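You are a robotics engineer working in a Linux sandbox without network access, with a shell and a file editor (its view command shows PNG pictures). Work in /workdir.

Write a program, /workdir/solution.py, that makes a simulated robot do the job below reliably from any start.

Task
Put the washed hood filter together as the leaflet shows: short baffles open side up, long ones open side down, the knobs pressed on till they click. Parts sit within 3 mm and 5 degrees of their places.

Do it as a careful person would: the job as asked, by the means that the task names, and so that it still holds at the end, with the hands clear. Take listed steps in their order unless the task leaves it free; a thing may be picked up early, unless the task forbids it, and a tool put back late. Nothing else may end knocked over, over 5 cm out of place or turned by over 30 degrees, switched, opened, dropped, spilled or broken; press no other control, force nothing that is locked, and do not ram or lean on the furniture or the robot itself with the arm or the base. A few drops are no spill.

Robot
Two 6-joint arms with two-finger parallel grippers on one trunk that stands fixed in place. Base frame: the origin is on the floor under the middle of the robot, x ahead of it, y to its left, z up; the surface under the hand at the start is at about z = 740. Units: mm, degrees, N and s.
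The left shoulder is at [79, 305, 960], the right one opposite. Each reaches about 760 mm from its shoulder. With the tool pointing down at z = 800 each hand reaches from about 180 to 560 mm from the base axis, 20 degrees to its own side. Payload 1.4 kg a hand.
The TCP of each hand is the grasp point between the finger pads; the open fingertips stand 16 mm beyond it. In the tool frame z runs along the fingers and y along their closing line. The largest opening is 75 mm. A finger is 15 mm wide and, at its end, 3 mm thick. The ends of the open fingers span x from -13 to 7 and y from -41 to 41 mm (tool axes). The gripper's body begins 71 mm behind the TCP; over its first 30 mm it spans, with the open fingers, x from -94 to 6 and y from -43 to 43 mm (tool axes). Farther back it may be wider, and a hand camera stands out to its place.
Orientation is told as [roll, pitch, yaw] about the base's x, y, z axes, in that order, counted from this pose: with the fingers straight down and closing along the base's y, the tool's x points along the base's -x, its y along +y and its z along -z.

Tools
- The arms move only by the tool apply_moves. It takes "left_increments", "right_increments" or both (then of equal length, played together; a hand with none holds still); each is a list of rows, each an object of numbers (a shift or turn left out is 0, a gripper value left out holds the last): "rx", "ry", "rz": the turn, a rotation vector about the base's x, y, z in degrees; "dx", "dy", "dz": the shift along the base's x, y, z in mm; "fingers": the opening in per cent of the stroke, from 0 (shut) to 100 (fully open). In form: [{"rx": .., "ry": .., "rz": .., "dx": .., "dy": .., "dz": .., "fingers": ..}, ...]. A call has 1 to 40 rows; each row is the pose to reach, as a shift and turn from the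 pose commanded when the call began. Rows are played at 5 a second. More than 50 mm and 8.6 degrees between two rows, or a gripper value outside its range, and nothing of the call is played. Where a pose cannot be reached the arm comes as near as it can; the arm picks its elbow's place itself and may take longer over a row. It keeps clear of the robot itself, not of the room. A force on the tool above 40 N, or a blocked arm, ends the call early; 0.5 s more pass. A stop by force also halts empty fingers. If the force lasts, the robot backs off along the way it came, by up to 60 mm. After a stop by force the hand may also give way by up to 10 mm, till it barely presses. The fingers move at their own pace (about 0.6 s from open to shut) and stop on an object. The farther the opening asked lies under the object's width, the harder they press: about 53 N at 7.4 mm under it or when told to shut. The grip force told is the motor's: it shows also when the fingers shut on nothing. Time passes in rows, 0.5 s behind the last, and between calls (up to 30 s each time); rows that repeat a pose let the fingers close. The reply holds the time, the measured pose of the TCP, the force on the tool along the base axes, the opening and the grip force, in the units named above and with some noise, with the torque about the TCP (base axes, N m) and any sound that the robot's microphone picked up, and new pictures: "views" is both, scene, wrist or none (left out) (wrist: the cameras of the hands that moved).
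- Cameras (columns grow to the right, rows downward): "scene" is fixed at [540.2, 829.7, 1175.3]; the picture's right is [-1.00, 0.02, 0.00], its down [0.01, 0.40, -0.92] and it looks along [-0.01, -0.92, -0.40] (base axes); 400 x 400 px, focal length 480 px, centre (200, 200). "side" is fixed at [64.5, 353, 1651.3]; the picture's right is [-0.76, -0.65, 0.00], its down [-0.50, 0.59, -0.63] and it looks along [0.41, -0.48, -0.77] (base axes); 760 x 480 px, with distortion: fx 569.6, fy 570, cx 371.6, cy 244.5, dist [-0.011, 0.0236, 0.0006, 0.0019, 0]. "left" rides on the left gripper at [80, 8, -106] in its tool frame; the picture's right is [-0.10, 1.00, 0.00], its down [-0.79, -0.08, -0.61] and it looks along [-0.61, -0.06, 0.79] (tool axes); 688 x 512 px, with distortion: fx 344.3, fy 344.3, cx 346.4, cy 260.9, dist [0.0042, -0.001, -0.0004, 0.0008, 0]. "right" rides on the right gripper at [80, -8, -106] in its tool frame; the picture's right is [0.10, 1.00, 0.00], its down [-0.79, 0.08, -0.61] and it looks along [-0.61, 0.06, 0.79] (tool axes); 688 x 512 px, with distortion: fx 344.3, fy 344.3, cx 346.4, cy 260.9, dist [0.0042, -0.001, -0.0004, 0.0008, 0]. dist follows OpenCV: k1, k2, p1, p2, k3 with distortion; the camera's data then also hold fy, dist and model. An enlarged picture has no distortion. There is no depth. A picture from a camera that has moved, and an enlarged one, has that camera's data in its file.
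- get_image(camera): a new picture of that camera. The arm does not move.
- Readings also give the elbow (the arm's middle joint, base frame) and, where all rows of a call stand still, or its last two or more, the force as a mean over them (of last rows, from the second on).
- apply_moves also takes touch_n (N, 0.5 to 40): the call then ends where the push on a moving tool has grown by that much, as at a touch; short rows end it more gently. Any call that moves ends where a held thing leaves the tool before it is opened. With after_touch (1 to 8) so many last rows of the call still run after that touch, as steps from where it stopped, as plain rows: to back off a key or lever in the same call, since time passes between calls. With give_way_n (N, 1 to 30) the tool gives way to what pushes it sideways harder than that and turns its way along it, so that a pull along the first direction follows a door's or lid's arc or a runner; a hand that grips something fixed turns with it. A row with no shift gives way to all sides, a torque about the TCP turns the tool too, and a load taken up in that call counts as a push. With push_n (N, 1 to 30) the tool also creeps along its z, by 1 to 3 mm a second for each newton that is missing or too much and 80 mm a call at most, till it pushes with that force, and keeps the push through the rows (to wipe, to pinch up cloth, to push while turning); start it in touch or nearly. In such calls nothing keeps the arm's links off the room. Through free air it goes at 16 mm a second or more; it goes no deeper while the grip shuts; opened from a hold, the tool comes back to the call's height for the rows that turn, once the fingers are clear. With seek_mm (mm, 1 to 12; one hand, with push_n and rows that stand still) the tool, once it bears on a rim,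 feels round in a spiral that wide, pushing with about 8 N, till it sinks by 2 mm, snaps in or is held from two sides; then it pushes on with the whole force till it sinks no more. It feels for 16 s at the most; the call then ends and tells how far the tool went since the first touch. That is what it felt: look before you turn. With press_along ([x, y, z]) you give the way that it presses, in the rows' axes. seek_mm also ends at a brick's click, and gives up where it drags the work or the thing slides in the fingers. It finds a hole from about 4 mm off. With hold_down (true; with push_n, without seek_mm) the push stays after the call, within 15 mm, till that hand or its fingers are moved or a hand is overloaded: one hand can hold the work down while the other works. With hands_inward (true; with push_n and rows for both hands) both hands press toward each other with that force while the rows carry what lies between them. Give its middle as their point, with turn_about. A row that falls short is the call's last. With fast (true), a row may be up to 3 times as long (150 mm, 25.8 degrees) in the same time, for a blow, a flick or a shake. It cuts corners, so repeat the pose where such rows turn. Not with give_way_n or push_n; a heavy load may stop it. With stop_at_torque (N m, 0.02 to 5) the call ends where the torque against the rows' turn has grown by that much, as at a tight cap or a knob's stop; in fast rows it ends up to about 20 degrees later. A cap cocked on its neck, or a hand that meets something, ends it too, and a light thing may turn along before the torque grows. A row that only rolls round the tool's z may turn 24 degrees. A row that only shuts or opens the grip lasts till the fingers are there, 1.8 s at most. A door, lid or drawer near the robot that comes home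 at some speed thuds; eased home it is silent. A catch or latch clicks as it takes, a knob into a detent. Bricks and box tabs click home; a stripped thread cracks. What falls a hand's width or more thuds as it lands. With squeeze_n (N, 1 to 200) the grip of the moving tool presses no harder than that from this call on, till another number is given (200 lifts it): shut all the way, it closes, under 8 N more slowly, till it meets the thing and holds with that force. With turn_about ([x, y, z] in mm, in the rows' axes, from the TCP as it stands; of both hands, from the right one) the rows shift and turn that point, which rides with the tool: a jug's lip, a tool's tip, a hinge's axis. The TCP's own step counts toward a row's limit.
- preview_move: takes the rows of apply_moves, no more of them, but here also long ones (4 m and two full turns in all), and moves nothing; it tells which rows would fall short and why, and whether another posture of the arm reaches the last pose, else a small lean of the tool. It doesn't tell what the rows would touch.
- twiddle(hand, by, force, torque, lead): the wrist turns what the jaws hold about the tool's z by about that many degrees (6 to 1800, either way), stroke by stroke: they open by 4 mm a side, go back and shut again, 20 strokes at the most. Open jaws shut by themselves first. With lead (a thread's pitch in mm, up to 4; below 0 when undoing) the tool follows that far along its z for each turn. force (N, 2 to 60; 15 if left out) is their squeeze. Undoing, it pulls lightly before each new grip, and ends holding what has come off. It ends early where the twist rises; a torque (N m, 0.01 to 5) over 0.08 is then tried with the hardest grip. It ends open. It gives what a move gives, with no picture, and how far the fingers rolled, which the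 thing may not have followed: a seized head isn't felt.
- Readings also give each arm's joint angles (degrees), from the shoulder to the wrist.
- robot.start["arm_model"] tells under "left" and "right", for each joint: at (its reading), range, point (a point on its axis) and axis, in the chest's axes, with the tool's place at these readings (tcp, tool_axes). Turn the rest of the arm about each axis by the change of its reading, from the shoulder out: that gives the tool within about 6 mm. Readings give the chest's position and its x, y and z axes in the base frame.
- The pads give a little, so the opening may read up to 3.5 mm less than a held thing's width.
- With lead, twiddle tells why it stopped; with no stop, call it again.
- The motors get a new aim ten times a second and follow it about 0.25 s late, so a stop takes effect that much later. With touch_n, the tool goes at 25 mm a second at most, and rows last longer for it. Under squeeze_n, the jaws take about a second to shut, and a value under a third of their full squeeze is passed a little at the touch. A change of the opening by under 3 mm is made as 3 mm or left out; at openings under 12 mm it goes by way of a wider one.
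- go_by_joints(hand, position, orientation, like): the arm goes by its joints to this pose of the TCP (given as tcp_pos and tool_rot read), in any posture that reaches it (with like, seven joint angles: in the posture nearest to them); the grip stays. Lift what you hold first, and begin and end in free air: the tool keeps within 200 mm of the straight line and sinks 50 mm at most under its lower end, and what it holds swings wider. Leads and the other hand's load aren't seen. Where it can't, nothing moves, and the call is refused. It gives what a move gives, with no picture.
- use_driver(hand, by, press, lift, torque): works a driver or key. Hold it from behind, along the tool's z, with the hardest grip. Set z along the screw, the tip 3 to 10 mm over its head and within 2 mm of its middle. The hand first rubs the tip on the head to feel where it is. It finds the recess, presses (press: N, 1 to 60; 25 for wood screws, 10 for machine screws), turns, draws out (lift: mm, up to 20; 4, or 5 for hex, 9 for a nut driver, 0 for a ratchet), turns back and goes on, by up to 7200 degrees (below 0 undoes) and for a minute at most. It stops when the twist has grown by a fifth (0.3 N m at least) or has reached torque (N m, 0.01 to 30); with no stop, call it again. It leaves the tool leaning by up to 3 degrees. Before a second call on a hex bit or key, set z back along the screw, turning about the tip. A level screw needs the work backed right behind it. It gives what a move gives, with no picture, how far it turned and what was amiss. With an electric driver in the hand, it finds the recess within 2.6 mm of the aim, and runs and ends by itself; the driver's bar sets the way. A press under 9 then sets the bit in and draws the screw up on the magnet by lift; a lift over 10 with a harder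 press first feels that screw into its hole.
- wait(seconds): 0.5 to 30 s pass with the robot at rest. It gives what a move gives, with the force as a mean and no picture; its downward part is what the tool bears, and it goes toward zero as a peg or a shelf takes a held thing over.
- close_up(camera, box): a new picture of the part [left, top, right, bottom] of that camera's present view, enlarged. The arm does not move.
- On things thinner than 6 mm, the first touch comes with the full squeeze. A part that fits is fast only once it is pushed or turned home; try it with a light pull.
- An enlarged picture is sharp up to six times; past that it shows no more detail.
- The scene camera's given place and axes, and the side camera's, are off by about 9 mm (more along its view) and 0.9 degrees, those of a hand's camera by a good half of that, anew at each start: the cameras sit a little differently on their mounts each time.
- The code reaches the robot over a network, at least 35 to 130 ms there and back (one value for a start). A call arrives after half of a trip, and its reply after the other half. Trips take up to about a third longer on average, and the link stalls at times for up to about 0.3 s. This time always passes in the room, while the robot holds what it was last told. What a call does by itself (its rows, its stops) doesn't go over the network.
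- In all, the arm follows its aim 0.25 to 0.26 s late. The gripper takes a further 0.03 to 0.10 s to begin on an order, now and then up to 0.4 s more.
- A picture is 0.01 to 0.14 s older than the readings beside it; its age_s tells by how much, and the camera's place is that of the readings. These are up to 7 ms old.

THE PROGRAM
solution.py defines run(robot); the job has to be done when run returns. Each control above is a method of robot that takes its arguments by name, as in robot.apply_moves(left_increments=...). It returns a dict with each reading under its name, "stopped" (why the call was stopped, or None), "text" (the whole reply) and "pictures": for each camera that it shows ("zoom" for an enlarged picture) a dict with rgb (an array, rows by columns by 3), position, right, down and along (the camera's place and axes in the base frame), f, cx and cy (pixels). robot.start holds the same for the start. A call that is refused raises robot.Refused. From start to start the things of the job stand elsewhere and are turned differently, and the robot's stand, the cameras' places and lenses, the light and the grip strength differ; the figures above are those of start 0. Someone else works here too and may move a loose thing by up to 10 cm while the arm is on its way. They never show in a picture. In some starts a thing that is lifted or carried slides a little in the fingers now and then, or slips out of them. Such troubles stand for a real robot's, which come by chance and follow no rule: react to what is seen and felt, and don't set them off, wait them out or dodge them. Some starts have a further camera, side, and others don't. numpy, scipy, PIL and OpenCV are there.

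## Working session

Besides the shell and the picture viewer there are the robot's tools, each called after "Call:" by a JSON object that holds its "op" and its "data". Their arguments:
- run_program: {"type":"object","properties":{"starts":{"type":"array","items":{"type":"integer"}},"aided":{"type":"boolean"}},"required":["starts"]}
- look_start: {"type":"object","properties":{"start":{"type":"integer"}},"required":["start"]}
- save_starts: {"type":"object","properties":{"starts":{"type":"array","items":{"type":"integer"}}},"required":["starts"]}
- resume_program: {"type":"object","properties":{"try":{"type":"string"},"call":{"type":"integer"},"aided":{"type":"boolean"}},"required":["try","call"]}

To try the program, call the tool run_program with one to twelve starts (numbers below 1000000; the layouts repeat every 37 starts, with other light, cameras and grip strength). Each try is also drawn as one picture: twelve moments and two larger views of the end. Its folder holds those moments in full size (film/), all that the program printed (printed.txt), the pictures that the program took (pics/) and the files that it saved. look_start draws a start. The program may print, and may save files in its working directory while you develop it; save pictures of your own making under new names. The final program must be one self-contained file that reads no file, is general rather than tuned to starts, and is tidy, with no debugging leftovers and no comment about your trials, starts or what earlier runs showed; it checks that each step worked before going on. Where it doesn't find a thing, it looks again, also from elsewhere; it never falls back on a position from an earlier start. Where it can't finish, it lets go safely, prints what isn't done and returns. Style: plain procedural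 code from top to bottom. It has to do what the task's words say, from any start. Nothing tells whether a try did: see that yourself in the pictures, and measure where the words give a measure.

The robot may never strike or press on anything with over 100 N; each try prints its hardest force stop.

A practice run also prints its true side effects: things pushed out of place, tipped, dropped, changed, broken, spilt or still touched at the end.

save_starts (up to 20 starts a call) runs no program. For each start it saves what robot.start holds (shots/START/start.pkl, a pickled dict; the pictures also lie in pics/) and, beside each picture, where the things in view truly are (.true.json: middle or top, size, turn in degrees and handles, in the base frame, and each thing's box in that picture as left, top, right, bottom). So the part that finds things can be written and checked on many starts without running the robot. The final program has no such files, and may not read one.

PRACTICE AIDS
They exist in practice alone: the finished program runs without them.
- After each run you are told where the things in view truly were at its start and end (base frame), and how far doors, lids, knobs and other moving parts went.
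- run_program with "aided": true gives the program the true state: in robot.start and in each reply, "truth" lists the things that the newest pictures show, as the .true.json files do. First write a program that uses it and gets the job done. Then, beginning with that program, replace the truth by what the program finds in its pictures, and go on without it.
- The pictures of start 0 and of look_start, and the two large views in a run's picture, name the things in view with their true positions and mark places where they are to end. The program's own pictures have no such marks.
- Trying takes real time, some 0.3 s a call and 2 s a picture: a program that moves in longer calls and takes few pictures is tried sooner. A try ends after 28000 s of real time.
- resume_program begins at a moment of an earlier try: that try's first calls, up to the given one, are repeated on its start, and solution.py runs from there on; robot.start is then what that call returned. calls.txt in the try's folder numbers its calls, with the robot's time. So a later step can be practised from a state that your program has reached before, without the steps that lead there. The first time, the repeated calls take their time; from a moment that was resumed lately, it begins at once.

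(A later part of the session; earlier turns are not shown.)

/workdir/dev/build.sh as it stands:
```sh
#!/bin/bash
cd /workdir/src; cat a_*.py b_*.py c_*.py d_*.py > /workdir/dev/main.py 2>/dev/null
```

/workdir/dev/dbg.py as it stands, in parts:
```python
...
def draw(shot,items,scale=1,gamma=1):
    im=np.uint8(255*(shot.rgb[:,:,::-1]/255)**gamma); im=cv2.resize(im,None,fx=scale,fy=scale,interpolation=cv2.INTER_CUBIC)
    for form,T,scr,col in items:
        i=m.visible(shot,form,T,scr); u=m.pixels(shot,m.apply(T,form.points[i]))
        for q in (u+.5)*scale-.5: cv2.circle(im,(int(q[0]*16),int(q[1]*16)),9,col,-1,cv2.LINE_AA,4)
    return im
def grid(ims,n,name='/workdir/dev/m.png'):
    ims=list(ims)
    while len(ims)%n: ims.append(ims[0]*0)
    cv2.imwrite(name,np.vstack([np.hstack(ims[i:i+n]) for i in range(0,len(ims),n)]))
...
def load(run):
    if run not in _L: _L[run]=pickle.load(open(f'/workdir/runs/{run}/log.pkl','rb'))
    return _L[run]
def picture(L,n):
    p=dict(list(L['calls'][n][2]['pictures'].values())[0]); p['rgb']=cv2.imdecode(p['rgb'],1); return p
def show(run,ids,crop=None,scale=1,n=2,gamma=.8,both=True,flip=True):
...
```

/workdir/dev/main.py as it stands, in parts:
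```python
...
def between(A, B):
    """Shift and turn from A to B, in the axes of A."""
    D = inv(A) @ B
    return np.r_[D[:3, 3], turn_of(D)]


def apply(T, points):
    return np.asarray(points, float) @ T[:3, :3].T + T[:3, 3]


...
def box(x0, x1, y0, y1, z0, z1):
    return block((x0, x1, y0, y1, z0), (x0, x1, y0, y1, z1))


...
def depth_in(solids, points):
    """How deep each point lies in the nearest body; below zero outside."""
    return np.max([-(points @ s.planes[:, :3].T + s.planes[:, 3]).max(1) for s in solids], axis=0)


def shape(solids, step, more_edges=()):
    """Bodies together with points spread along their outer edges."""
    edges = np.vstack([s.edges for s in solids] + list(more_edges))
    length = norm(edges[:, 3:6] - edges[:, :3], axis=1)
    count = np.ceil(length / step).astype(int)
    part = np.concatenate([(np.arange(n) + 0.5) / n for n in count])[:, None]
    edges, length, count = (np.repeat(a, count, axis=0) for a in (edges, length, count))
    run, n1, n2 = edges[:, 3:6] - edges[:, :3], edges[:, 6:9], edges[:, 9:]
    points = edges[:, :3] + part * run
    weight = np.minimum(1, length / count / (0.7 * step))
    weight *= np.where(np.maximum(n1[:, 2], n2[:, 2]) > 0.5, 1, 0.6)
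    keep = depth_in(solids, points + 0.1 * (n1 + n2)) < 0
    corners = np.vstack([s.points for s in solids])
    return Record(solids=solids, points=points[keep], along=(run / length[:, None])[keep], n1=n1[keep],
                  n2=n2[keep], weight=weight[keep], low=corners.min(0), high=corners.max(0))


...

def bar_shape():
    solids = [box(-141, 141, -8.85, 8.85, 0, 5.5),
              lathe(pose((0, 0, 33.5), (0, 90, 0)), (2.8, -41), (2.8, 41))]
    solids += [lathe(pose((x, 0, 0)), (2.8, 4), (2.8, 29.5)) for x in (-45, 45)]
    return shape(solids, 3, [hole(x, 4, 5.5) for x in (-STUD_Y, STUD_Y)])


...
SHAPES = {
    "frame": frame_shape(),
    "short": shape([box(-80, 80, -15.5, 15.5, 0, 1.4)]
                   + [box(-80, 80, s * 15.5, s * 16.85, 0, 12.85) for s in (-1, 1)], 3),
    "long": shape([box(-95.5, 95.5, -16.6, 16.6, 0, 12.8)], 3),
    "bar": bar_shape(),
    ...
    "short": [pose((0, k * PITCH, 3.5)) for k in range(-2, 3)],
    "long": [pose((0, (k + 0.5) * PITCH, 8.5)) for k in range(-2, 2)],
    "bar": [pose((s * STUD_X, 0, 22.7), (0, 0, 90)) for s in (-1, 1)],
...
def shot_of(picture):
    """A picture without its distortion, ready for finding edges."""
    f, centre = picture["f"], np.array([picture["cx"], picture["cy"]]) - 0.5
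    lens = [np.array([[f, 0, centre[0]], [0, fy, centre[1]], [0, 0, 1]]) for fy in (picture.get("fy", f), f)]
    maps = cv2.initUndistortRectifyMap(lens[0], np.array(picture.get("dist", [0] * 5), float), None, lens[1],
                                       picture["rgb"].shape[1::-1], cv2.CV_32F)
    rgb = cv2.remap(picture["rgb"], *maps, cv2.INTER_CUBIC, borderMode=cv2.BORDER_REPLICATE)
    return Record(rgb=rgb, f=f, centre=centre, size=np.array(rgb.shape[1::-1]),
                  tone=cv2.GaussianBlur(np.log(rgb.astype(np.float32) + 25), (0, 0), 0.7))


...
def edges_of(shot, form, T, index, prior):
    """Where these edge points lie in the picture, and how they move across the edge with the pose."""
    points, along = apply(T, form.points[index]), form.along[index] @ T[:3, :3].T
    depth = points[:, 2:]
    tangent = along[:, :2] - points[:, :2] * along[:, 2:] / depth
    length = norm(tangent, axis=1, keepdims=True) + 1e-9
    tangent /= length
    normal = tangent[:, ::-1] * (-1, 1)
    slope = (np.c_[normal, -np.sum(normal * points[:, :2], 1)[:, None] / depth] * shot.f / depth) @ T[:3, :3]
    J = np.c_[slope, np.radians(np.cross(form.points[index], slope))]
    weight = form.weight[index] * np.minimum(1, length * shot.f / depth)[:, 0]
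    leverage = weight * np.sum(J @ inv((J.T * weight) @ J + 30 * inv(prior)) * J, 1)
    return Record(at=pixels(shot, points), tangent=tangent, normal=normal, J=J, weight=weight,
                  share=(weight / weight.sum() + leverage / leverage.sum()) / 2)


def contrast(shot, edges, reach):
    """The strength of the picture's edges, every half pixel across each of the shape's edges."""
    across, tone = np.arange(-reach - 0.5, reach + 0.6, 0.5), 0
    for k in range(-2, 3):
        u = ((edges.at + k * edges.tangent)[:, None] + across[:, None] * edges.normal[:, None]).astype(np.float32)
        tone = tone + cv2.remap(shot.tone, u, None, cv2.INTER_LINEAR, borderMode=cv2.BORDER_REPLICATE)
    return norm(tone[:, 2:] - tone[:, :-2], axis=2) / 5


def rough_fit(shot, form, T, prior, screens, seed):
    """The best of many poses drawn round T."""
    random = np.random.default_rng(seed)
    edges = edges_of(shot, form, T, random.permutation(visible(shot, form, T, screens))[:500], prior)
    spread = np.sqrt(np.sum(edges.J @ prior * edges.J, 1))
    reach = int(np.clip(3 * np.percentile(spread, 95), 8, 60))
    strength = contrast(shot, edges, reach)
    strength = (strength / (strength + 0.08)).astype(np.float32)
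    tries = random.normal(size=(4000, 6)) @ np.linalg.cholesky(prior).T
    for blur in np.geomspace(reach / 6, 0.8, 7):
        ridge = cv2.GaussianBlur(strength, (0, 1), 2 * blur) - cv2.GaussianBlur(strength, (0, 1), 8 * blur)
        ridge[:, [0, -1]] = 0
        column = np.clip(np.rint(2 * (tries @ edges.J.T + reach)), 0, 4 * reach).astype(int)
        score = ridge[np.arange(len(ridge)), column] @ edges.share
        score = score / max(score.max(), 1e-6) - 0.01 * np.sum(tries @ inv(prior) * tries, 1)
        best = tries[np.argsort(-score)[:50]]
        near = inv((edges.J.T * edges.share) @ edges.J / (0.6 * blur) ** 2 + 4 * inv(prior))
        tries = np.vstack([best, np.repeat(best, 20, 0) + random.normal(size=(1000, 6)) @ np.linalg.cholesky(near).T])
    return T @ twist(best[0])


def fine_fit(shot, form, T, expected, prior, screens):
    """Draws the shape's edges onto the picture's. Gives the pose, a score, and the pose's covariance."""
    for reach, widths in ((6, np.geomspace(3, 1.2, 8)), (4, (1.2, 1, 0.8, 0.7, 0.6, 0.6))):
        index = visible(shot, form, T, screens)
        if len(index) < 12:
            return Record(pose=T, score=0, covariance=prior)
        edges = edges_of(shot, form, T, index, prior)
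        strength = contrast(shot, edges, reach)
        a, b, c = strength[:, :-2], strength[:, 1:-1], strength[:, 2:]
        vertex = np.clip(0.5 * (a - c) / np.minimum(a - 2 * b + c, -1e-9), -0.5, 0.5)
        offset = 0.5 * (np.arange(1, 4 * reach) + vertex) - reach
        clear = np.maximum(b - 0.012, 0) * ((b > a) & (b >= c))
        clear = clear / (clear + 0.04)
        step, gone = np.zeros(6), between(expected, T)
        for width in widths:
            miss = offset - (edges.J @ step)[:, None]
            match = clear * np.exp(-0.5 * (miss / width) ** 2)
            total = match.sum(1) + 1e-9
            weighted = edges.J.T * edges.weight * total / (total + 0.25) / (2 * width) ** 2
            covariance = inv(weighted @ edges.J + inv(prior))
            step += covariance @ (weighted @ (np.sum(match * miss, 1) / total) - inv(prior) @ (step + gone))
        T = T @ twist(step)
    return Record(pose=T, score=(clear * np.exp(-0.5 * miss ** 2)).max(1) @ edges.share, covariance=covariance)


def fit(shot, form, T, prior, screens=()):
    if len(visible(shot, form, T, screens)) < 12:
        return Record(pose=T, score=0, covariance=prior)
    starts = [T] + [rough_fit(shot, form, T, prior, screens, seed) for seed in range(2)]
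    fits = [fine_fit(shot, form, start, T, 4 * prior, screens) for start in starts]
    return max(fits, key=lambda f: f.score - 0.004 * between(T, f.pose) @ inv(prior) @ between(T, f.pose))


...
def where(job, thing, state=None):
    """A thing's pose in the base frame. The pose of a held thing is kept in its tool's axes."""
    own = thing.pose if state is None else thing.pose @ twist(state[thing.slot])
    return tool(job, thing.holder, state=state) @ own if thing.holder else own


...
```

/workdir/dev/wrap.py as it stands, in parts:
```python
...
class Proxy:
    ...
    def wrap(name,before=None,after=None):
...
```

```bash
cd /workdir/dev; cat > tr.py <<'E'
from dbg import *
import sys
N={'frame':'filter frame','short':'short baffle','long':'long baffle','bar':'clamp bar','knob':'black snap knob'}
H={'frame':19,'short':6.42,'long':6.4,'bar':18.15,'knob':9.9}
def truth(L,n,kind,near):
    for k in (n,n-1):
        c=[t for t in L['calls'][k][2].get('truth') or [] if t['name']==N[kind]]
        if c: return min(c,key=lambda t:m.norm(np.array(t['centre'])-near))
def rel(L,t):
    """estimate minus truth, both relative to the frame (base axes)"""
    cen=lambda T,k:m.apply(T,[0,0,H[k]])
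    f=truth(L,t['call'],'frame',0)
    if f is None: return None
    off=cen(t['frame'],'frame')-f['centre']; e=cen(t['world'],t['kind'])-off
    g=truth(L,t['call'],t['kind'],e)
    return None if g is None else (e-g['centre'],g)
if __name__=='__main__':
    L=load(sys.argv[1])
    for i,t in enumerate(L['tracks']):
        if int(sys.argv[2])<=i<=int(sys.argv[3]) and t['kind']!='frame':
            r=rel(L,t)
            if r: print(i,t['name'],'*' if t['held'] else '',round(t['score'],2),r[0].round(1),r[1].get('tilt'),r[1].get('foot_top_z'))
E
python tr.py 008_start3 60 92; python -c "
from dbg import *
show('008_start3',[66,70,74,80],crop=(150,0,560,400),scale=1.5,both=False)"
```

```text
60 short2  0.78 [-1.4  0.5  1.9] 0 [748.0, 761.0]
62 short3  0.71 [-0.3  1.8  0.9] 0 [744.0, 757.0]
64 short3  0.74 [ 0.3 -0.   0.9] 0 [744.0, 757.0]
66 short3 * 0.57 [ 1.9  0.1 -0.6] 1 [779.0, 795.0]
68 short3 * 0.64 [ 1.5 -0.2 -0.1] 0 [768.0, 782.0]
70 short3 * 0.74 [-0.   1.   0.5] 1 [769.0, 783.0]
72 short3 * 0.75 [-0.2  0.9  1.1] 1 [769.0, 783.0]
74 short3 * 0.67 [-0.3  0.2  0.6] 1 [761.0, 775.0]
76 short3 * 0.61 [-0.4  0.1  0.5] 2 [769.0, 784.0]
78 short3 * 0.69 [-0.2  0.1  0.7] 2 [770.0, 785.0]
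80 short3 * 0.7 [-1.   0.9 -0.2] 2 [769.0, 784.0]
82 short3 * 0.71 [-1.1  1.   1.9] 2 [768.0, 783.0]
84 short3 * 0.68 [-0.9  0.9  1.3] 2 [759.0, 774.0]
86 short3 * 0.72 [-1.   0.4  2.5] 2 [768.0, 783.0]
88 short3 * 0.74 [-1.2  0.8  3.1] 2 [756.0, 772.0]
90 short3 * 0.74 [-2.4  1.1  2.9] 2 [767.0, 783.0]
92 short3  0.74 [ 0.3 -0.3 -0.5] 0 [748.0, 761.0]
```

View /workdir/dev/m.png

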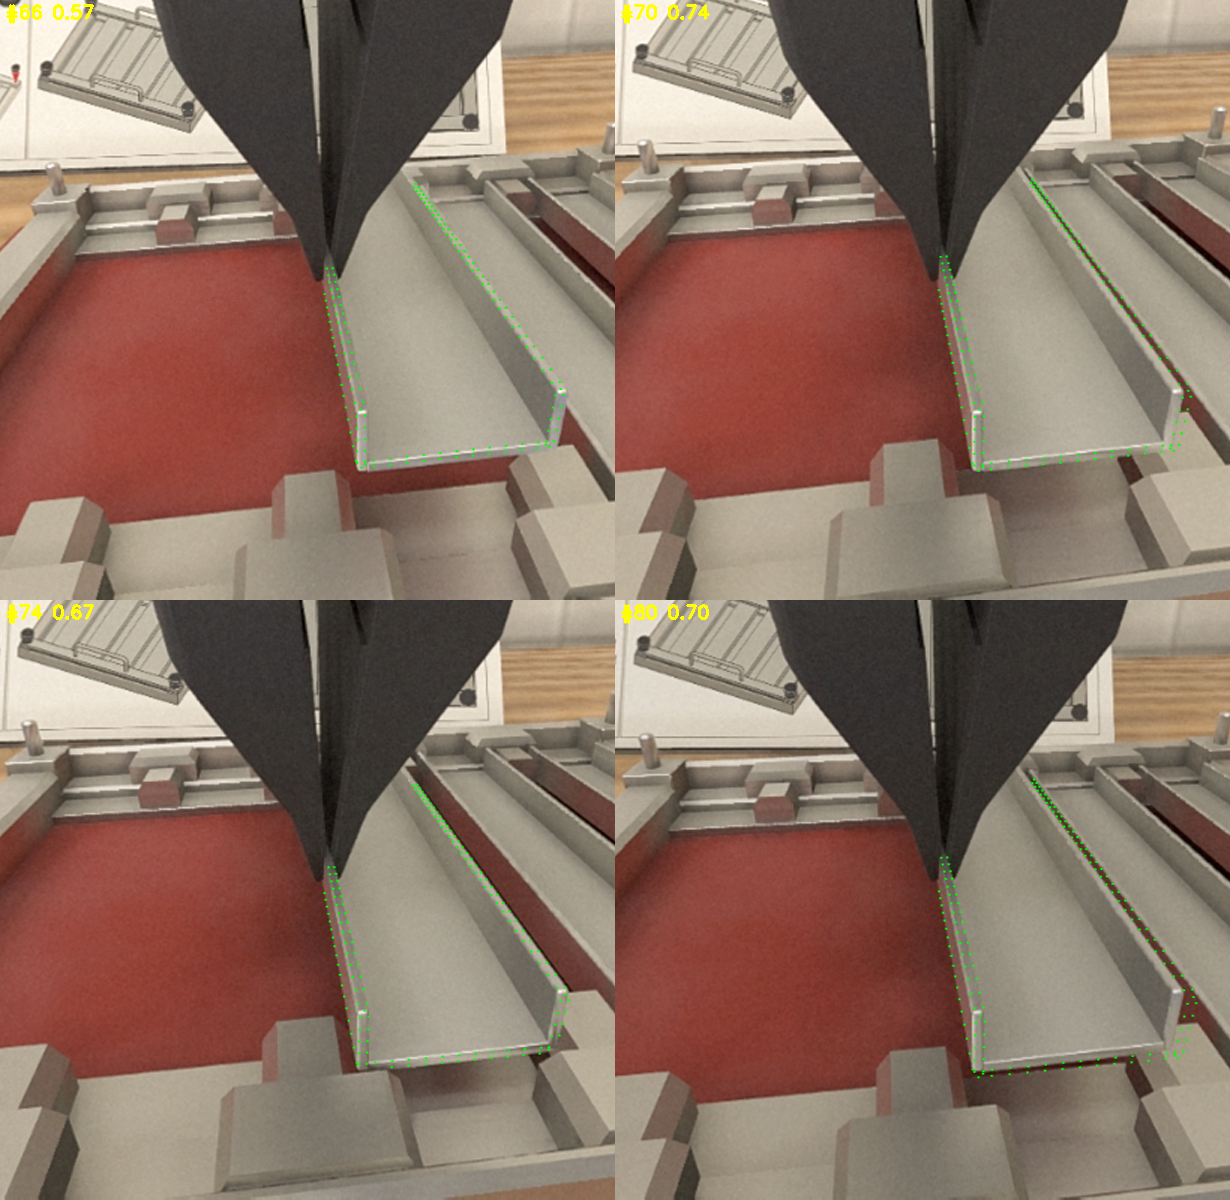

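```bash
cd /workdir; cp dev/main.py dev/old_main.py; cat > dev/ed.py <<'E'
A,B,C,D=['/workdir/src/'+x for x in('a_geometry.py','b_vision.py','c_motion.py','d_job.py')]
W='/workdir/dev/wrap.py'
def sub(f,a,b):
    s=open(f).read(); assert s.count(a)>=1,(f,a); open(f,'w').write(s.replace(a,b))
def cut(f,a,b,new):
    s=open(f).read(); i=s.index(a); j=s.index(b,i) if b else len(s); open(f,'w').write(s[:i]+new+s[j:])
E
cd dev; python - <<'E'
from ed import *
sub(A,'''    weight *= np.where(np.maximum(n1[:, 2], n2[:, 2]) > 0.5, 1, 0.6)
''','''    on_top = np.maximum(n1[:, 2:], n2[:, 2:]) > 0.5
    weight *= np.where(on_top[:, 0], 1, 0.6)
    inward = on_top * np.sign(n1[:, 2:] - n2[:, 2:]) * (n1 - n2)
''')
sub(A,'''n2=n2[keep], weight=weight[keep], low''','''n2=n2[keep], inward=inward[keep], weight=weight[keep],
                  low''')
sub(B,'''    return Record(rgb=rgb, f=f, centre=centre, size=np.array(rgb.shape[1::-1]),
                  tone=cv2.GaussianBlur(np.log(rgb.astype(np.float32) + 25), (0, 0), 0.7))''',
'''    tone = cv2.GaussianBlur(np.log(rgb.astype(np.float32) + 25), (0, 0), 0.7)
    return Record(rgb=rgb, f=f, centre=centre, size=np.array(rgb.shape[1::-1]), tone=tone,
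                  grey=np.clip((0.6 - np.ptp(tone, axis=2)) / 0.25, 0.02, 1))''')
sub(B,'''weight=weight,
                  share''','''weight=weight,
                  inward=np.sign(np.sum(slope * form.inward[index], 1))[:, None],
                  share''')
cut(B,'def contrast','def rough_fit','''def contrast(shot, edges, reach):
    """The strength of the picture's edges, every half pixel across each of the shape's edges.

    Where the shape has a top face, an edge counts only as far as that side of it is grey.
    """
    def sample(image, across, along):
        u = (edges.at + along * edges.tangent)[:, None] + across[..., None] * edges.normal[:, None]
        return cv2.remap(image, np.float32(u), None, cv2.INTER_LINEAR, borderMode=cv2.BORDER_REPLICATE)

    across = np.arange(-reach - 0.5, reach + 0.6, 0.5)
    tone = sum(sample(shot.tone, across, k) for k in range(-2, 3)) / 5
    grey = np.where(edges.inward, sample(shot.grey, across[1:-1] + 2 * edges.inward, 0), 1)
    return norm(tone[:, 2:] - tone[:, :-2], axis=2), grey


''')
sub(B,'''    strength = contrast(shot, edges, reach)
    strength = (strength / (strength + 0.08)).astype(np.float32)''','''    strength, grey = contrast(shot, edges, reach)
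    strength = np.float32(grey * strength / (strength + 0.08))''')
sub(B,"        strength = contrast(shot, edges, reach)","        strength, grey = contrast(shot, edges, reach)")
sub(B,"clear = clear / (clear + 0.04)","clear = grey[:, 1:-1] * clear / (clear + 0.04)")
E
./build.sh; cat > held.py <<'E'
from dbg import *
import old_main as o,sys
np.set_printoptions(precision=1,floatmode='fixed')
def episodes(L):
    ep=[]; cur=None
    for i,t in enumerate(L['tracks']):
        if t['kind']=='frame': continue
        if t['held']==t['hand']:
            if cur is None: cur=[]; ep.append(cur)
            cur.append(i)
        elif not t['held']: cur=None
    return ep
if __name__=='__main__':
  for run in sys.argv[1:]:
    L=load(run)
    for ep in episodes(L):
        if len(ep)<3: continue
        f=L['tracks'][ep[0]]; R=[[],[]]
        for i in ep[:8]:
            t=L['tracks'][i]; p=picture(L,t['call'])
            for k,M in enumerate((o,m)):
                r=M.fit(M.shot_of(p),M.SHAPES[t['kind']],f['T0'],f['prior'],t['scr']); R[k].append(np.r_[m.between(f['T0'],r.pose),r.score*10])
        R=np.array(R); print(ep[0],f['name'],'old z',R[0,:,2],'new z',R[1,:,2],'x',R[1,:,0],'sc',R[1,:,6].round().astype(int))
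E
python held.py 008_start3 008_start10
```

```text
36 short1 old z [0.2 0.2 0.3 0.0] new z [-0.4 -0.3 -0.4 -0.4] x [0.6 0.7 0.7 0.9] sc [6 6 6 6]
50 short2 old z [0.4 3.6 0.7 3.5 0.6] new z [0.4 0.6 0.6 0.6 0.6] x [1.6 1.8 1.8 1.9 1.8] sc [6 7 7 7 7]
66 short3 old z [0.2 0.6 3.3 3.6 0.7 0.3 2.4 3.7] new z [0.1 0.7 1.6 0.6 0.7 0.5 3.0 0.4] x [2.1 2.3 2.0 2.3 2.4 1.9 1.8 2.7] sc [6 7 6 6 7 6 6 7]
98 short4 old z [1.4 0.6 1.6 3.7 1.6 0.6 0.8 0.7] new z [0.1 0.6 0.5 0.7 0.6 0.6 0.8 0.6] x [-0.1  0.1 -0.0  0.3 -0.0  0.2 -0.1  0.1] sc [7 7 6 6 7 6 6 6]
126 short5 old z [-0.5  0.1  3.2  1.2  4.1  1.7  4.6  1.0] new z [-0.3  0.1  3.2  1.2 -0.3  1.7 -0.1  1.0] x [-0.2 -0.5  1.2  1.2  0.5  0.9 -0.1 -1.1] sc [7 6 7 7 6 7 6 7]
152 short5 old z [8.7 9.7 8.8 7.2 0.6] new z [8.4 8.6 8.8 8.3 0.5] x [9.7 9.0 7.6 6.3 0.9] sc [4 4 5 5 6]
168 short5 old z [7.8 8.4 7.4 7.1 5.0] new z [7.3 8.3 9.5 8.3 5.0] x [8.2 8.4 7.6 8.3 4.9] sc [4 4 6 5 6]
184 short5 old z [ 5.5  7.1  8.6  9.8 10.0 -2.0  6.5  9.8] new z [-12.4 -10.8  -9.3  -7.5  -7.3  -2.0   4.4   2.6] x [-3.8 -5.1 -5.8 -3.5 -2.8 -2.3  2.6  2.1] sc [8 6 6 6 6 6 4 4]
210 short5 old z [-9.0  1.6  1.2  4.4] new z [-8.9 12.8 12.4  4.2] x [-4.1 10.6 10.2  3.6] sc [6 6 6 6]
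224 short5 old z [ 6.6 -3.3  5.6  5.7  7.8  7.6] new z [-10.8  -3.1   8.9   8.9   8.9   6.6] x [-6.4  0.7  5.4  5.4  7.7  5.8] sc [6 8 4 4 6 6]
242 short5 old z [-7.5  1.2  1.9  7.1  5.5] new z [-8.4 10.8 10.5  5.5  5.6] x [-4.7 11.8 11.0  8.0  9.0] sc [6 5 5 6 6]
34 short1 old z [0.4 0.2 0.3 0.2 0.2 0.3] new z [-0.1 -0.2 -0.3  0.2 -0.2 -0.3] x [0.4 0.8 0.8 0.7 0.3 0.7] sc [6 6 6 6 6 6]
52 short4 old z [-0.2  0.2  0.2 -0.1] new z [-0.2  0.2  0.2 -0.0] x [0.8 0.3 0.4 0.4] sc [7 6 7 7]
66 short2 old z [2.0 0.1 1.6 1.9] new z [-0.7 -1.0 -0.6 -1.6] x [0.6 0.2 0.8 0.8] sc [7 6 7 6]
80 short3 old z [ 2.1 -0.1 -0.1] new z [-0.3 -0.1 -0.2] x [0.4 0.4 0.4] sc [7 7 6]
98 short5 old z [ 4.2  0.0  3.4  1.9  0.1  3.4 -0.1  4.1] new z [ 0.5 -0.0  3.5  2.3  0.1  3.9  0.1  4.1] x [ 0.0 -1.4  0.7  0.2 -0.5  0.9 -0.4  0.8] sc [6 7 7 7 6 7 6 7]
124 short5 old z [ 9.1  9.1 -0.8 11.1  3.3] new z [7.6 8.4 8.7 8.9 3.5] x [4.9 5.3 8.9 9.9 3.1] sc [4 4 5 5 6]
140 short5 old z [7.8 8.0 0.2 0.1 1.4] new z [-8.8 -8.9  9.1  9.0  1.2] x [-3.4 -3.4  8.9  9.4  1.6] sc [8 8 5 5 6]
156 short5 old z [5.4 5.9 4.7 4.7 2.2] new z [ 5.0  5.5 -3.0 -3.8 -2.8] x [ 3.5  4.4 -0.6 -0.2 -0.5] sc [4 4 4 4 7]
172 short5 old z [4.2 5.8 6.9 7.2 7.4] new z [-10.2   1.2  -9.2   0.7   2.8] x [-2.2 -3.6 -4.5 -0.6 -0.1] sc [8 3 6 3 3]
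188 long6 old z [-1.6 -2.4 -2.1 -1.1] new z [-1.6 -2.9 -2.1 -1.1] x [4.1 6.5 2.1 3.4] sc [5 5 6 5]
212 long7 old z [-0.3 -0.2 -0.2] new z [-0.3 -0.2 -0.2] x [1.6 1.3 1.4] sc [6 7 7]
224 long9 old z [-1.1 -0.8 -0.4 -1.2 -0.7 -1.0] new z [-1.1 -0.8 -0.4 -1.2 -0.7 -1.0] x [2.1 5.8 5.3 1.1 2.8 0.9] sc [6 6 5 5 6 5]
242 long8 old z [-0.6 -1.4 -0.1 -0.4] new z [-0.6  0.3 -0.1 -0.4] x [0.1 0.7 0.4 0.7] sc [6 6 6 6]
256 bar10 old z [0.9 0.9 0.9 0.9 0.8 0.9 1.0] new z [0.9 1.1 1.1 1.0 0.9 0.9 1.0] x [1.3 1.3 1.2 1.3 1.4 1.4 1.3] sc [6 6 6 6 6 6 6]
```

```bash
cd /workdir/dev; python tr.py 008_start10 186 252 | grep long; python -c "
from dbg import *
show('008_start10',[188,190,226,228],crop=(100,0,600,400),scale=1.25,both=False)"
```

```text
186 long6  0.79 [-2.7  0.5  1. ] 0 [744.0, 757.0]
188 long6 * 0.51 [-0.6 -0.5  1. ] 2 [776.0, 793.0]
190 long6 * 0.51 [ 0.7 -0.5  0.8] 2 [766.0, 784.0]
192 long6 * 0.56 [-0.9 -0.3 -1.1] 2 [759.0, 778.0]
194 long6 * 0.54 [ 0.   0.5 -0.1] 1 [769.0, 785.0]
196 long6  0.75 [-2.1  0.3  0.9] 0 [754.0, 767.0]
198 long6  0.69 [-2.5  0.5  1.1] 0 [754.0, 767.0]
200 long6  0.58 [-1.5  0.5  1.3] 0 [754.0, 767.0]
202 long6 * 0.67 [-0.7  0.4  0.6] 1 [777.0, 793.0]
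204 long6 * 0.66 [-0.3  0.7  0. ] 0 [770.0, 783.0]
206 long6  0.69 [-1.7  0.9  1.1] 0 [754.0, 767.0]
208 long7  0.88 [-3.6  1.2  0.9] 0 [744.0, 757.0]
210 long7  0.77 [-3.6  0.5  0.9] 0 [744.0, 757.0]
212 long7 * 0.64 [-3.   0.4  0.6] 0 [781.0, 794.0]
214 long7 * 0.69 [-0.2  0.2  1.8] 0 [768.0, 781.0]
216 long7 * 0.67 [-0.1  0.4  0.8] 0 [769.0, 782.0]
218 long7  0.74 [-2.8  0.8  1.4] 0 [754.0, 767.0]
220 long9  0.89 [-3.7  0.6  1. ] 0 [744.0, 757.0]
222 long9  0.77 [-3.8  0.9  0.9] 0 [744.0, 757.0]
224 long9 * 0.6 [-2.5  0.4  1.2] 1 [779.0, 793.0]
226 long9 * 0.59 [-2.4  0.5  2.1] 0 [767.0, 780.0]
228 long9 * 0.57 [-2.2  0.1  1.1] 0 [768.0, 781.0]
230 long9 * 0.6 [-1.9  0.8  0.8] 1 [762.0, 779.0]
232 long9 * 0.63 [-1.   0.2  1.3] 0 [765.0, 779.0]
234 long9 * 0.56 [-1.7  0.9  1.1] 0 [768.0, 782.0]
236 long9  0.74 [-2.   0.1  1.2] 0 [754.0, 767.0]
238 long8  0.89 [-5.3  1.1  0.9] 0 [744.0, 757.0]
240 long8  0.79 [-4.2 -0.1  0.9] 0 [744.0, 757.0]
242 long8 * 0.56 [-1.3  0.3  0.7] 1 [783.0, 797.0]
244 long8 * 0.62 [-1.5  0.2  1.4] 1 [765.0, 779.0]
246 long8 * 0.62 [-1.9  0.2  1. ] 0 [771.0, 786.0]
248 long8 * 0.59 [-1.8 -0.   0.8] 0 [768.0, 782.0]
250 long8  0.75 [-2.2  0.4  0.2] 0 [754.0, 767.0]
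```

View /workdir/dev/m.png

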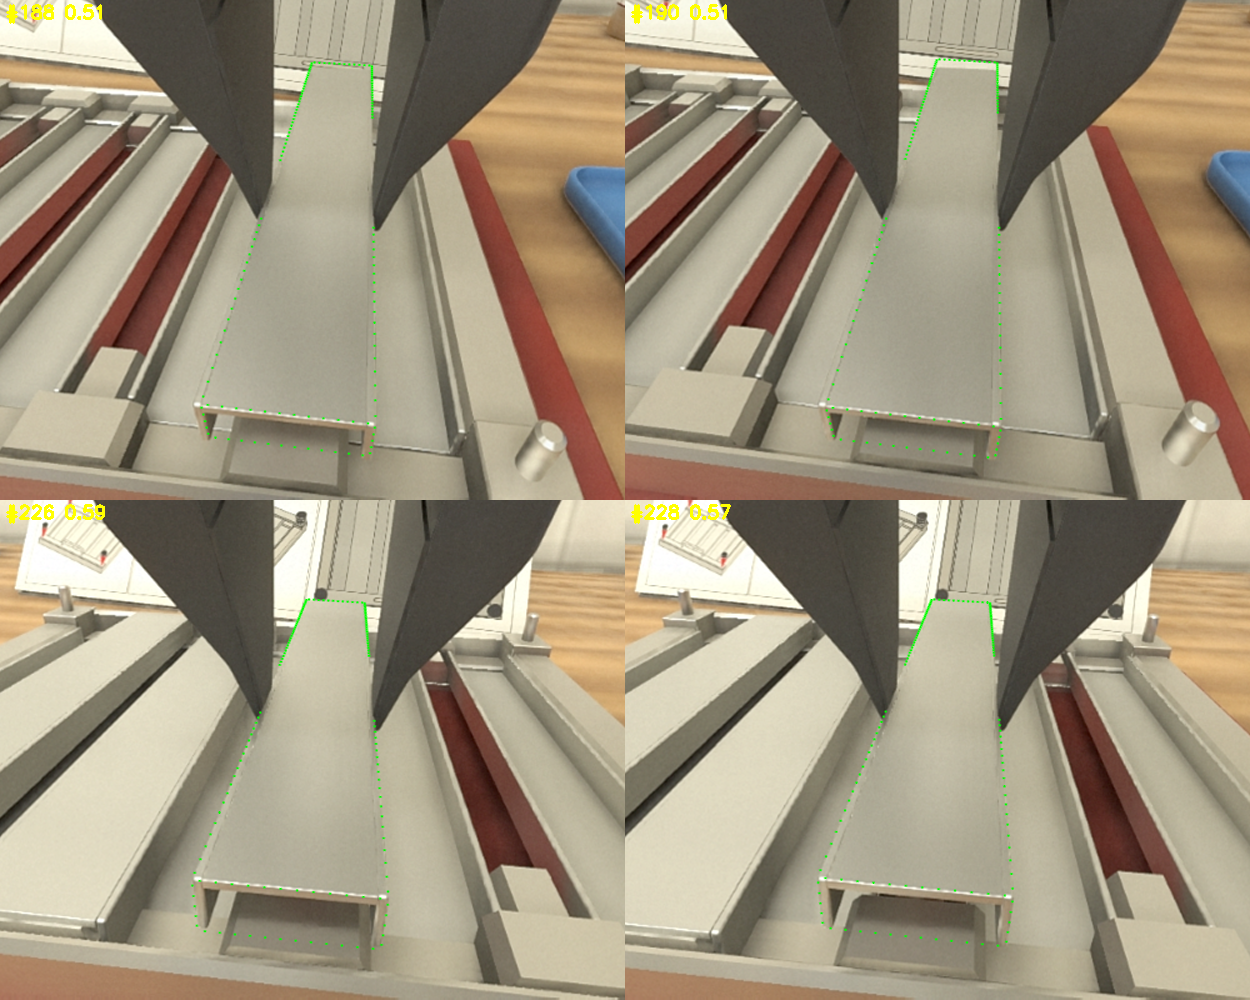

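```bash
cd /workdir/runs; sed -n '/FILL bar/,$p' 008_start10/trace.txt | cut -c1-130; grep -h 'picked' 008_start10/trace.txt | tail -8 | tr '\n' ' '
```

```text
 426 FILL bar [88.7  0.  22.7] t=543
 426  pick left bar10 at [352.5  57.5 744.1] g=[ 1.2  4.6 38.6] z=[-1.7 -6.6 -7.3]
 429      #251 l frame0 ok 0.64 [ 1.5 -0.5  1.2  0.  -0.5  0.2]
 429      #252 l bar10 ok 0.66 [-0.2 -1.  -0.3 -0.4 -0.  -0.1]
 431     settle n=2 [-0.6  0.3 -0.6]
 432      #253 l frame0 ok 0.61 [ 0.4  0.2  0.4  0.  -0.3  0.1]
 432      #254 l bar10 ok 0.69 [ 0.2 -0.3  0.3 -0.6  0.2 -0. ]
 433     settle n=1 [-0.2  0.9  1.1]
 434   picked True w=5.1
 434  put left bar10 to [88.7  0.  22.7] (True,)
 437      #256 l bar10* ok 0.68 [1.3 0.5 0.9 1.1 0.2 0.6]
 438      #257 r frame0 ok 0.72 [-1.6  4.   1.3  0.3  0.   0.4]
 438      #258 r bar10* ok 0.66 [ 0.  -0.4 -0.5 -0.2 -0.3  0. ]
 441     settle n=3 [-0.5  0.8 -1. ]
 442      #260 l bar10* ok 0.68 [ 0.4  0.3  0.6  0.1  0.2 -0.1]
 443      #261 r frame0 ok 0.71 [-0.5 -0.1  0.3 -0.1  0.1  0. ]
 443      #262 r bar10* ok 0.65 [ 0.4 -0.3 -0.1 -0.3 -0.1  0.1]
 443    lined True [ 0.9  0.6 -1.   0.3 -0.1  0.2] sd [0.4 0.3 0.5 0.2 0.3 0.2]
 444    lowered False [ 0.2  0.2 15.6 -0.2  0.1 -0.2] F=[0.0, -1.1, -0.3]
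 446      #264 l bar10* ok 0.68 [ 0.2  0.2  0.4  0.1  0.2 -0.1]
 447      #265 r frame0 ok 0.72 [-0.6 -0.3  0.4 -0.1  0.2  0.1]
 447      #266 r bar10* ok 0.65 [ 1.  -0.8 -0.6 -0.2 -0.1 -0. ]
 450     settle n=3 [ 0.2  1.6 -1.6]
 451      #268 l bar10* ok 0.68 [ 0.1  0.1  0.2 -0.   0.1 -0. ]
 452      #269 r frame0 ok 0.74 [-0.1 -0.2  0.2 -0.1 -0.1 -0. ]
 452      #270 r bar10* ok 0.66 [-0.1  0.1 -1.6 -0.3 -0.1 -0.1]
 452    lined True [ 0.2  0.9 -2.   0.2 -0.3 -0.1] sd [0.4 0.2 0.5 0.2 0.3 0.2]
 453    lowered False [-0.1 -0.2  6.5 -0.5  0.3 -0.1] F=[-3.1, 1.3, -2.6]
 455      #272 l bar10* ok 0.68 [ 0.  -0.   0.3 -0.3  0.1 -0. ]
 456      #273 r frame0 ok 0.75 [ 0.4 -0.5  0.5 -0.   0.   0. ]
 456      #274 r bar10* ok 0.67 [ 2.3 -1.7  1.5 -0.4 -0.   0.2]
 459     settle n=3 [0.1 0.5 1.1]
 460      #276 l bar10* ok 0.68 [-0.2 -0.  -0.5  0.   0.1 -0.1]
 461      #277 r frame0 ok 0.72 [-0.8  0.   0.4 -0.1  0.1  0.1]
 461      #278 r bar10* ok 0.65 [ 0.5 -1.2 -1.4 -0.2 -0.4  0.1]
 461    lined True [-0.2 -0.1  0.7 -0.1 -0.1 -0.1] sd [0.4 0.2 0.4 0.2 0.3 0.2]
 462    lowered False [-0.1  0.2 19.7 -0.1 -0.2 -0.1] F=[-0.1, 0.6, -0.7]
 464      #280 l bar10* ok 0.68 [-0.3  0.  -0.1  0.   0.3 -0.2]
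 465      #281 r frame0 ok 0.72 [-0.4 -0.2  0.2 -0.   0.3  0.1]
 465      #282 r bar10* ok 0.64 [ 1.1 -1.  -0.1  0.1 -0.5  0.2]
 465    lined True [ 0.7  0.2  0.1  0.2 -0.1  0.3] sd [0.5 0.3 0.5 0.3 0.3 0.2]
 466    lowered False [ 0.5  0.3 16.8  0.3  0.1  0.2] F=[0.5, -0.5, 0.0]
 470      #283 l frame0 ok 0.64 [-0.1 -0.4 -0.1  0.2  0.1 -0.3]
 470      #284 l bar10 ok 0.61 [ 2.3 -1.   3.2 -1.  -1.1  0.4]
 470   put True [90.1  1.4 24.4]
 470 FILL bar [-88.7   0.   22.7] t=594
 470  SEARCH bar11 near [554.2  40.6 743.4]
 473      #285 l frame0 ok 0.72 [ 1.1  0.8 -0.6 -0.2  0.5 -0. ]
 475      #286 l frame0 ok 0.69 [ 0.6  0.6 -0.6 -0.   0.2 -0. ]
 477      #287 l frame0 ok 0.69 [-1.2 -1.8  0.4  0.2 -0.5  0.1]
 477   found False 
 251   picked True w=0.0  275   picked True w=0.0  308   picked True w=32.9  335   picked True w=32.9  352   picked True w=32.9  373   picked True w=32.9  407   picked True w=33.2  434   picked True w=5.1 
```

```bash
cd /workdir/dev; python - <<'E'
from dbg import *
L=load('008_start10')
for n in (444,453,462):
    r=L['calls'][n][2]; print(n,[l for l in r['text'].splitlines() if not l.startswith(('left_','right_','chest'))], r['left_tcp_pos'],r['left_tool_rot'],r['left_joint angles'],r['right_tcp_pos'],r['right_tool_rot'],r['left_elbow'],r['right_elbow'])
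print([k for k in r])
import collections
c=collections.Counter()
for run in ('008_start10','008_start3','008_start2','008_start6'):
    for name,kw,r in load(run)['calls']:
        for l in r.get('text','').splitlines():
            if not l.startswith(('left_','right_','chest','t:')): c[l[:45]]+=1
print([k for k in c if 'allow' not in k][:20])
show('008_start10',[256,258,283,284],scale=1,both=True)
E
```

```text
444 ['t: 574.4', 'left hand out of reach, approached as far as the arm can: row 2 (row 2: the arm would meet the other arm; short by 4.0 mm and 0.0 degrees)', "left joints allow a turn about the tool's z of: [50.0, -190.0]"] [633.2, 43.9, 813.8] [41.7, -9.7, -96.2] [30.1, 60.0, 0.0, 65.5, 12.7, 98.9, -65.9] [560.6, -103.5, 888.0] [1.8, -30.5, 22.7] [275.0, 174.8, 1091.9] [250.9, -228.0, 1149.2]
453 ['t: 581.0', 'left hand out of reach, approached as far as the arm can: row 4 (row 4: the arm would meet the other arm; short by 5.0 mm and 0.0 degrees)', "left joints allow a turn about the tool's z of: [50.0, -190.0]"] [634.1, 44.8, 804.9] [42.1, -10.0, -96.0] [29.9, 60.7, 0.0, 66.3, 10.6, 98.9, -65.6] [560.8, -103.4, 888.0] [1.8, -30.6, 22.7] [277.1, 175.0, 1089.0] [250.9, -228.0, 1149.2]
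462 ['t: 587.6', 'left hand out of reach, approached as far as the arm can: row 1 (row 1: the arm would meet the other arm; short by 6.0 mm and 0.0 degrees)', "left joints allow a turn about the tool's z of: [0.0, -190.0]"] [633.1, 42.6, 817.6] [41.3, -9.4, -96.0] [30.2, 60.1, 0.0, 64.0, 14.6, 99.1, -65.6] [560.9, -103.3, 888.0] [1.8, -30.6, 22.7] [275.0, 175.0, 1092.0] [250.9, -228.0, 1149.2]
['stopped', 'text', 't', 'left_tcp_pos', 'left_tool_rot', 'left_wrist_force', 'left_moment', 'left_width', 'left_gripper_force', 'left_joint angles', 'left_elbow', 'left hand out of reach, approached as far as the arm can', 'right_tcp_pos', 'right_tool_rot', 'right_wrist_force', 'right_moment', 'right_width', 'right_gripper_force', 'right_joint angles', 'right_elbow', "left joints allow a turn about the tool's z of", 'chest position', 'chest axes', 'truth', 'pictures']
['taken', 'left hand out of reach, approached as far as ']
```

View /workdir/dev/m.png

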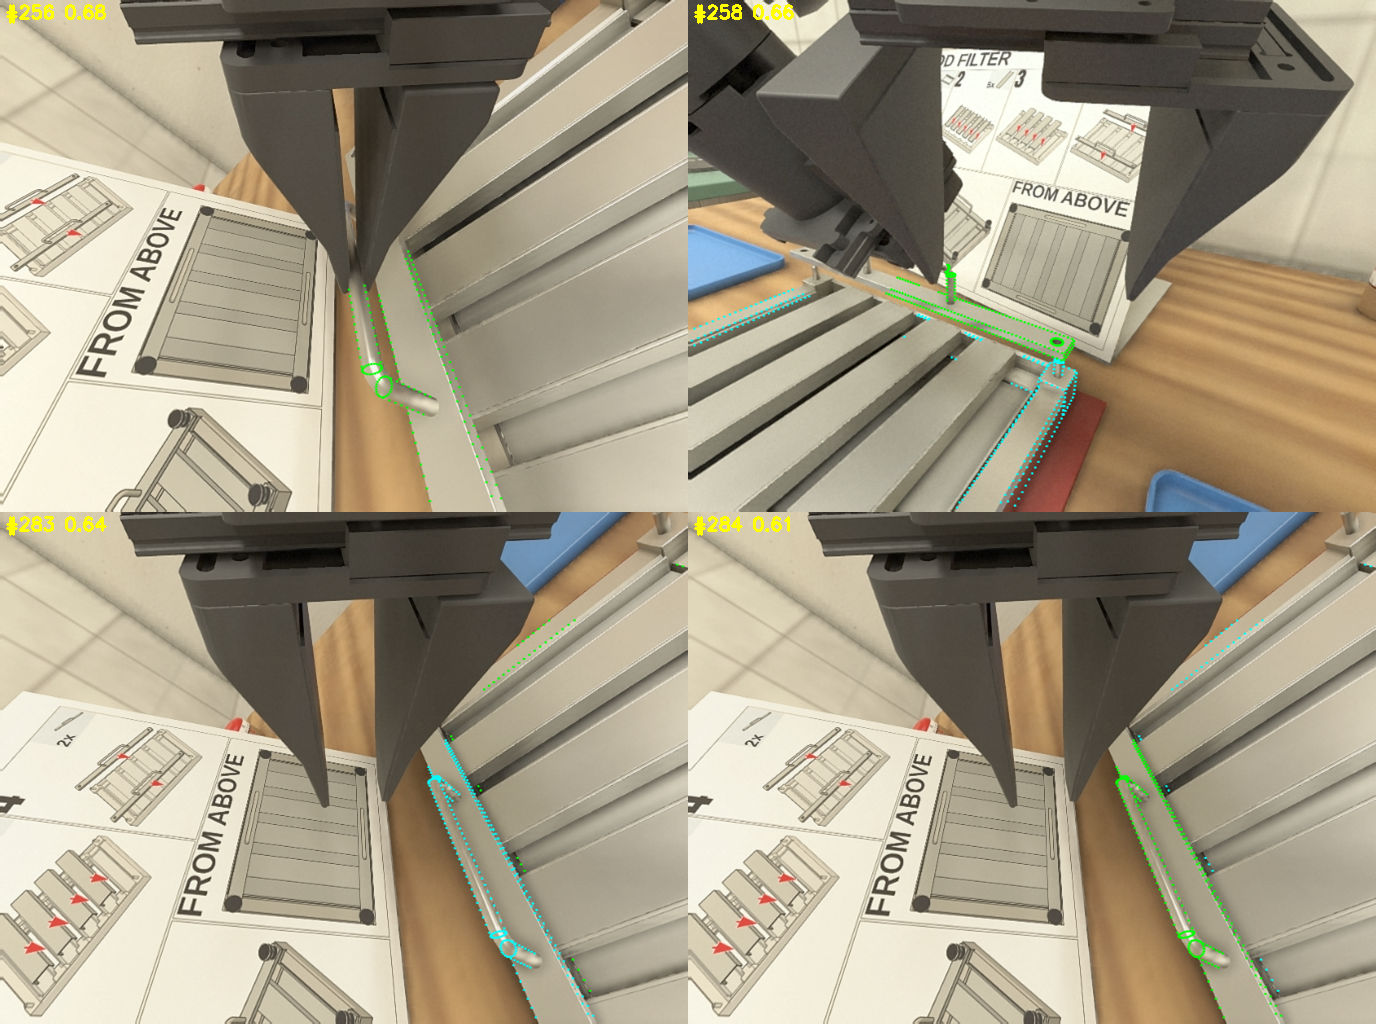

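```bash
cd /workdir/dev; grep -h 'short5' ../runs/008_start6/trace.txt | head -8; python - <<'E'
from ed import *
sub(A,'''    "short": shape([box(-80, 80, -15.5, 15.5, 0, 1.4)]
                   + [box(-80, 80, s * 15.5, s * 16.85, 0, 12.85) for s in (-1, 1)], 3),
    "long": shape([box(-95.5, 95.5, -16.6, 16.6, 0, 12.8)], 3),''','''    "short": channel(80, 0),
    "long": channel(95.5, 11.45),''')
sub(A,'''def bar_shape():''','''def channel(half, web):
    """A baffle of this half length, its flat side beginning at the height web."""
    return shape([box(-half, half, -15.5, 15.5, web, web + 1.4)]
                 + [box(-half, half, s * 15.5, s * 16.85, 0, 12.85) for s in (-1, 1)], 3)


def bar_shape():''')
sub(A,"PITCH, 8.5))","PITCH, 9.6))")
E
./build.sh; cat > dim.py <<'E'
from tr import *
L=load('008_start10'); ids=[i for i,t in enumerate(L['tracks']) if t['kind']=='long' and t['ok']]
shots={i:m.shot_of(picture(L,L['tracks'][i]['call'])) for i in ids}
for half in (94.5,95.5,96.5,97.5):
    form=m.channel(half,11.45); out={}
    for i in ids:
        t=dict(L['tracks'][i]); f=m.fit(shots[i],form,t['T0'],t['prior'],t['scr'])
        t['world']=t['world']@m.inv(t['T'])@f.pose; r=rel(L,t)
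        if r: out.setdefault('held' if t['held'] else 'in' if t['world'][2,3]>750 else 'tray',[]).append(np.r_[r[0],f.score])
    for k,v in out.items(): print(half,k,len(v),np.mean(v,0),np.std(v,0))
E
python dim.py
```

```text
  20      #21 r short5 ok 0.67 [-0.7 12.3  8.7 -0.9  0.1  0.1]
  87  pick right short5 at [ 490.6 -296.6  744.1] g=[-30.2 -16.2  21.2] z=[ 4.7 -0.  -8.8]
  90      #61 r short5 ok 0.55 [ 1.3 -2.4 -2.8  1.8  0.1  0.4]
  92      #63 r short5 ok 0.51 [-0.   0.7 -0.7  1.4 -0.1  0.1]
  96  put right short5 to [ 0.  -0.   3.5] (True,)
  98      #65 r short5* NO 0.17 [-0.8  0.5 -0.6  1.4  0.9  0.4]
  99      #67 r short5* NO 0.28 [11.6  0.6  8.4  1.7 -6.7  2.6]
 100      #69 r short5* NO 0.24 [ 17.6  -1.9   6.6   1.1 -10.6   1.8]
94.5 tray 13 [-3.68  0.57  3.54  0.55] [0.96 3.78 0.89 0.06]
94.5 held 19 [-3.    0.27  2.74  0.48] [1.17 0.65 1.3  0.04]
94.5 in 7 [-7.72  0.37  5.81  0.49] [2.33 0.75 1.63 0.03]
95.5 tray 13 [-3.03 -0.3   2.47  0.56] [0.83 3.69 1.95 0.06]
95.5 held 19 [-1.89  0.17  2.35  0.48] [1.17 0.6  1.27 0.04]
95.5 in 7 [-7.65  0.36  5.58  0.49] [3.63 0.58 1.58 0.03]
96.5 tray 13 [-2.48 -0.19  1.93  0.56] [1.39 3.52 3.03 0.05]
96.5 held 19 [-1.42  0.25  2.58  0.48] [2.38 0.65 1.52 0.04]
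96.5 in 7 [-7.47  0.36  5.6   0.49] [3.65 0.61 1.72 0.03]
97.5 tray 13 [-2.19 -0.44  1.43  0.55] [1.88 3.43 3.53 0.04]
97.5 held 19 [-0.2   0.23  2.23  0.47] [2.21 0.63 1.41 0.03]
97.5 in 7 [-7.68  0.24  5.34  0.49] [4.69 0.51 1.76 0.03]
```

```bash
cd /workdir/dev; python - <<'E'
from ed import *
sub(A,'''    keep = depth_in(solids, points + 0.1 * (n1 + n2)) < 0
''','''    keep = (depth_in(solids, points + 0.2 * n1 - 0.1 * n2) < 0) & (depth_in(solids, points + 0.2 * n2 - 0.1 * n1) < 0)
''')
E
./build.sh; python dim.py; python -c "
import main as m, old_main as o
print({k:(len(o.SHAPES[k].points),len(m.SHAPES[k].points)) for k in m.SHAPES})"
```

```text
94.5 tray 13 [-3.63 -0.74  0.81  0.77] [0.85 1.78 1.47 0.06]
94.5 held 19 [-1.43  0.34  0.26  0.61] [1.04 0.35 0.75 0.04]
94.5 in 7 [ 1.08  0.48 -0.19  0.64] [3.47 0.24 0.8  0.05]
95.5 tray 13 [-3.01 -0.66 -0.23  0.77] [0.98 1.39 0.4  0.06]
95.5 held 19 [-0.69  0.32  0.15  0.61] [0.92 0.34 0.5  0.05]
95.5 in 7 [ 3.1   0.46 -0.22  0.67] [4.85 0.27 0.82 0.06]
96.5 tray 13 [-2.4  -0.62 -1.15  0.76] [1.64 1.36 1.12 0.06]
96.5 held 19 [ 0.09  0.3  -0.04  0.6 ] [1.22 0.35 0.54 0.04]
96.5 in 7 [ 4.43  0.44 -0.28  0.67] [4.3  0.28 0.82 0.06]
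97.5 tray 13 [-1.8  -0.56 -2.12  0.76] [2.43 1.68 2.3  0.05]
97.5 held 19 [ 1.07  0.27 -0.24  0.59] [1.19 0.37 0.6  0.05]
97.5 in 7 [ 4.14  0.44 -0.35  0.69] [3.85 0.27 0.76 0.05]
{'frame': (3404, 2920), 'short': (636, 412), 'long': (324, 472), 'bar': (1608, 1560), 'knob': (576, 504)}
```

```bash
cd /workdir/dev; cat >> dbg.py <<'E'
def refit(run,ids,crop=None,scale=1,n=2,form=None):
    ims=[];L=load(run)
    for i in ids:
        t=L['tracks'][i]; shot=m.shot_of(picture(L,t['call'])); F=form or m.SHAPES[t['kind']]; f=m.fit(shot,F,t['T0'],t['prior'],t['scr'])
        im=draw(shot,[(F,f.pose,t['scr'],(0,255,0))],scale,.9); print(i,round(f.score,2),m.between(t['T0'],f.pose),np.sqrt(np.diag(t['prior'])))
        if crop: im=im[int(crop[1]*scale):int(crop[3]*scale),int(crop[0]*scale):int(crop[2]*scale)]
        im=im[::-1,::-1].copy(); cv2.putText(im,f"#{i} {f.score:.2f}",(5,18),0,.6,(0,255,255),2); ims.append(im)
    grid(ims,n)
E
python -c "
from dbg import *
refit('008_start10',[208,210,218,236],crop=(130,0,560,360),scale=1.5)"
```

```text
208 0.75 [-0.66 -0.57 -0.58 -0.12 -0.3   0.14] [4.32 2.88 2.55 0.58 0.39 0.68]
210 0.71 [ 2.11 -0.19 -1.02 -0.5  -0.28 -0.06] [4.16 2.1  1.78 0.52 0.36 0.61]
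218 0.74 [ 0.28  1.37  1.86  0.33 -0.52  0.08] [3.93 2.26 2.98 2.02 1.53 1.07]
236 0.7 [ 6.26  0.25  1.87  1.66 -0.9   0.03] [3.84 2.26 3.22 2.02 1.53 1.07]
```

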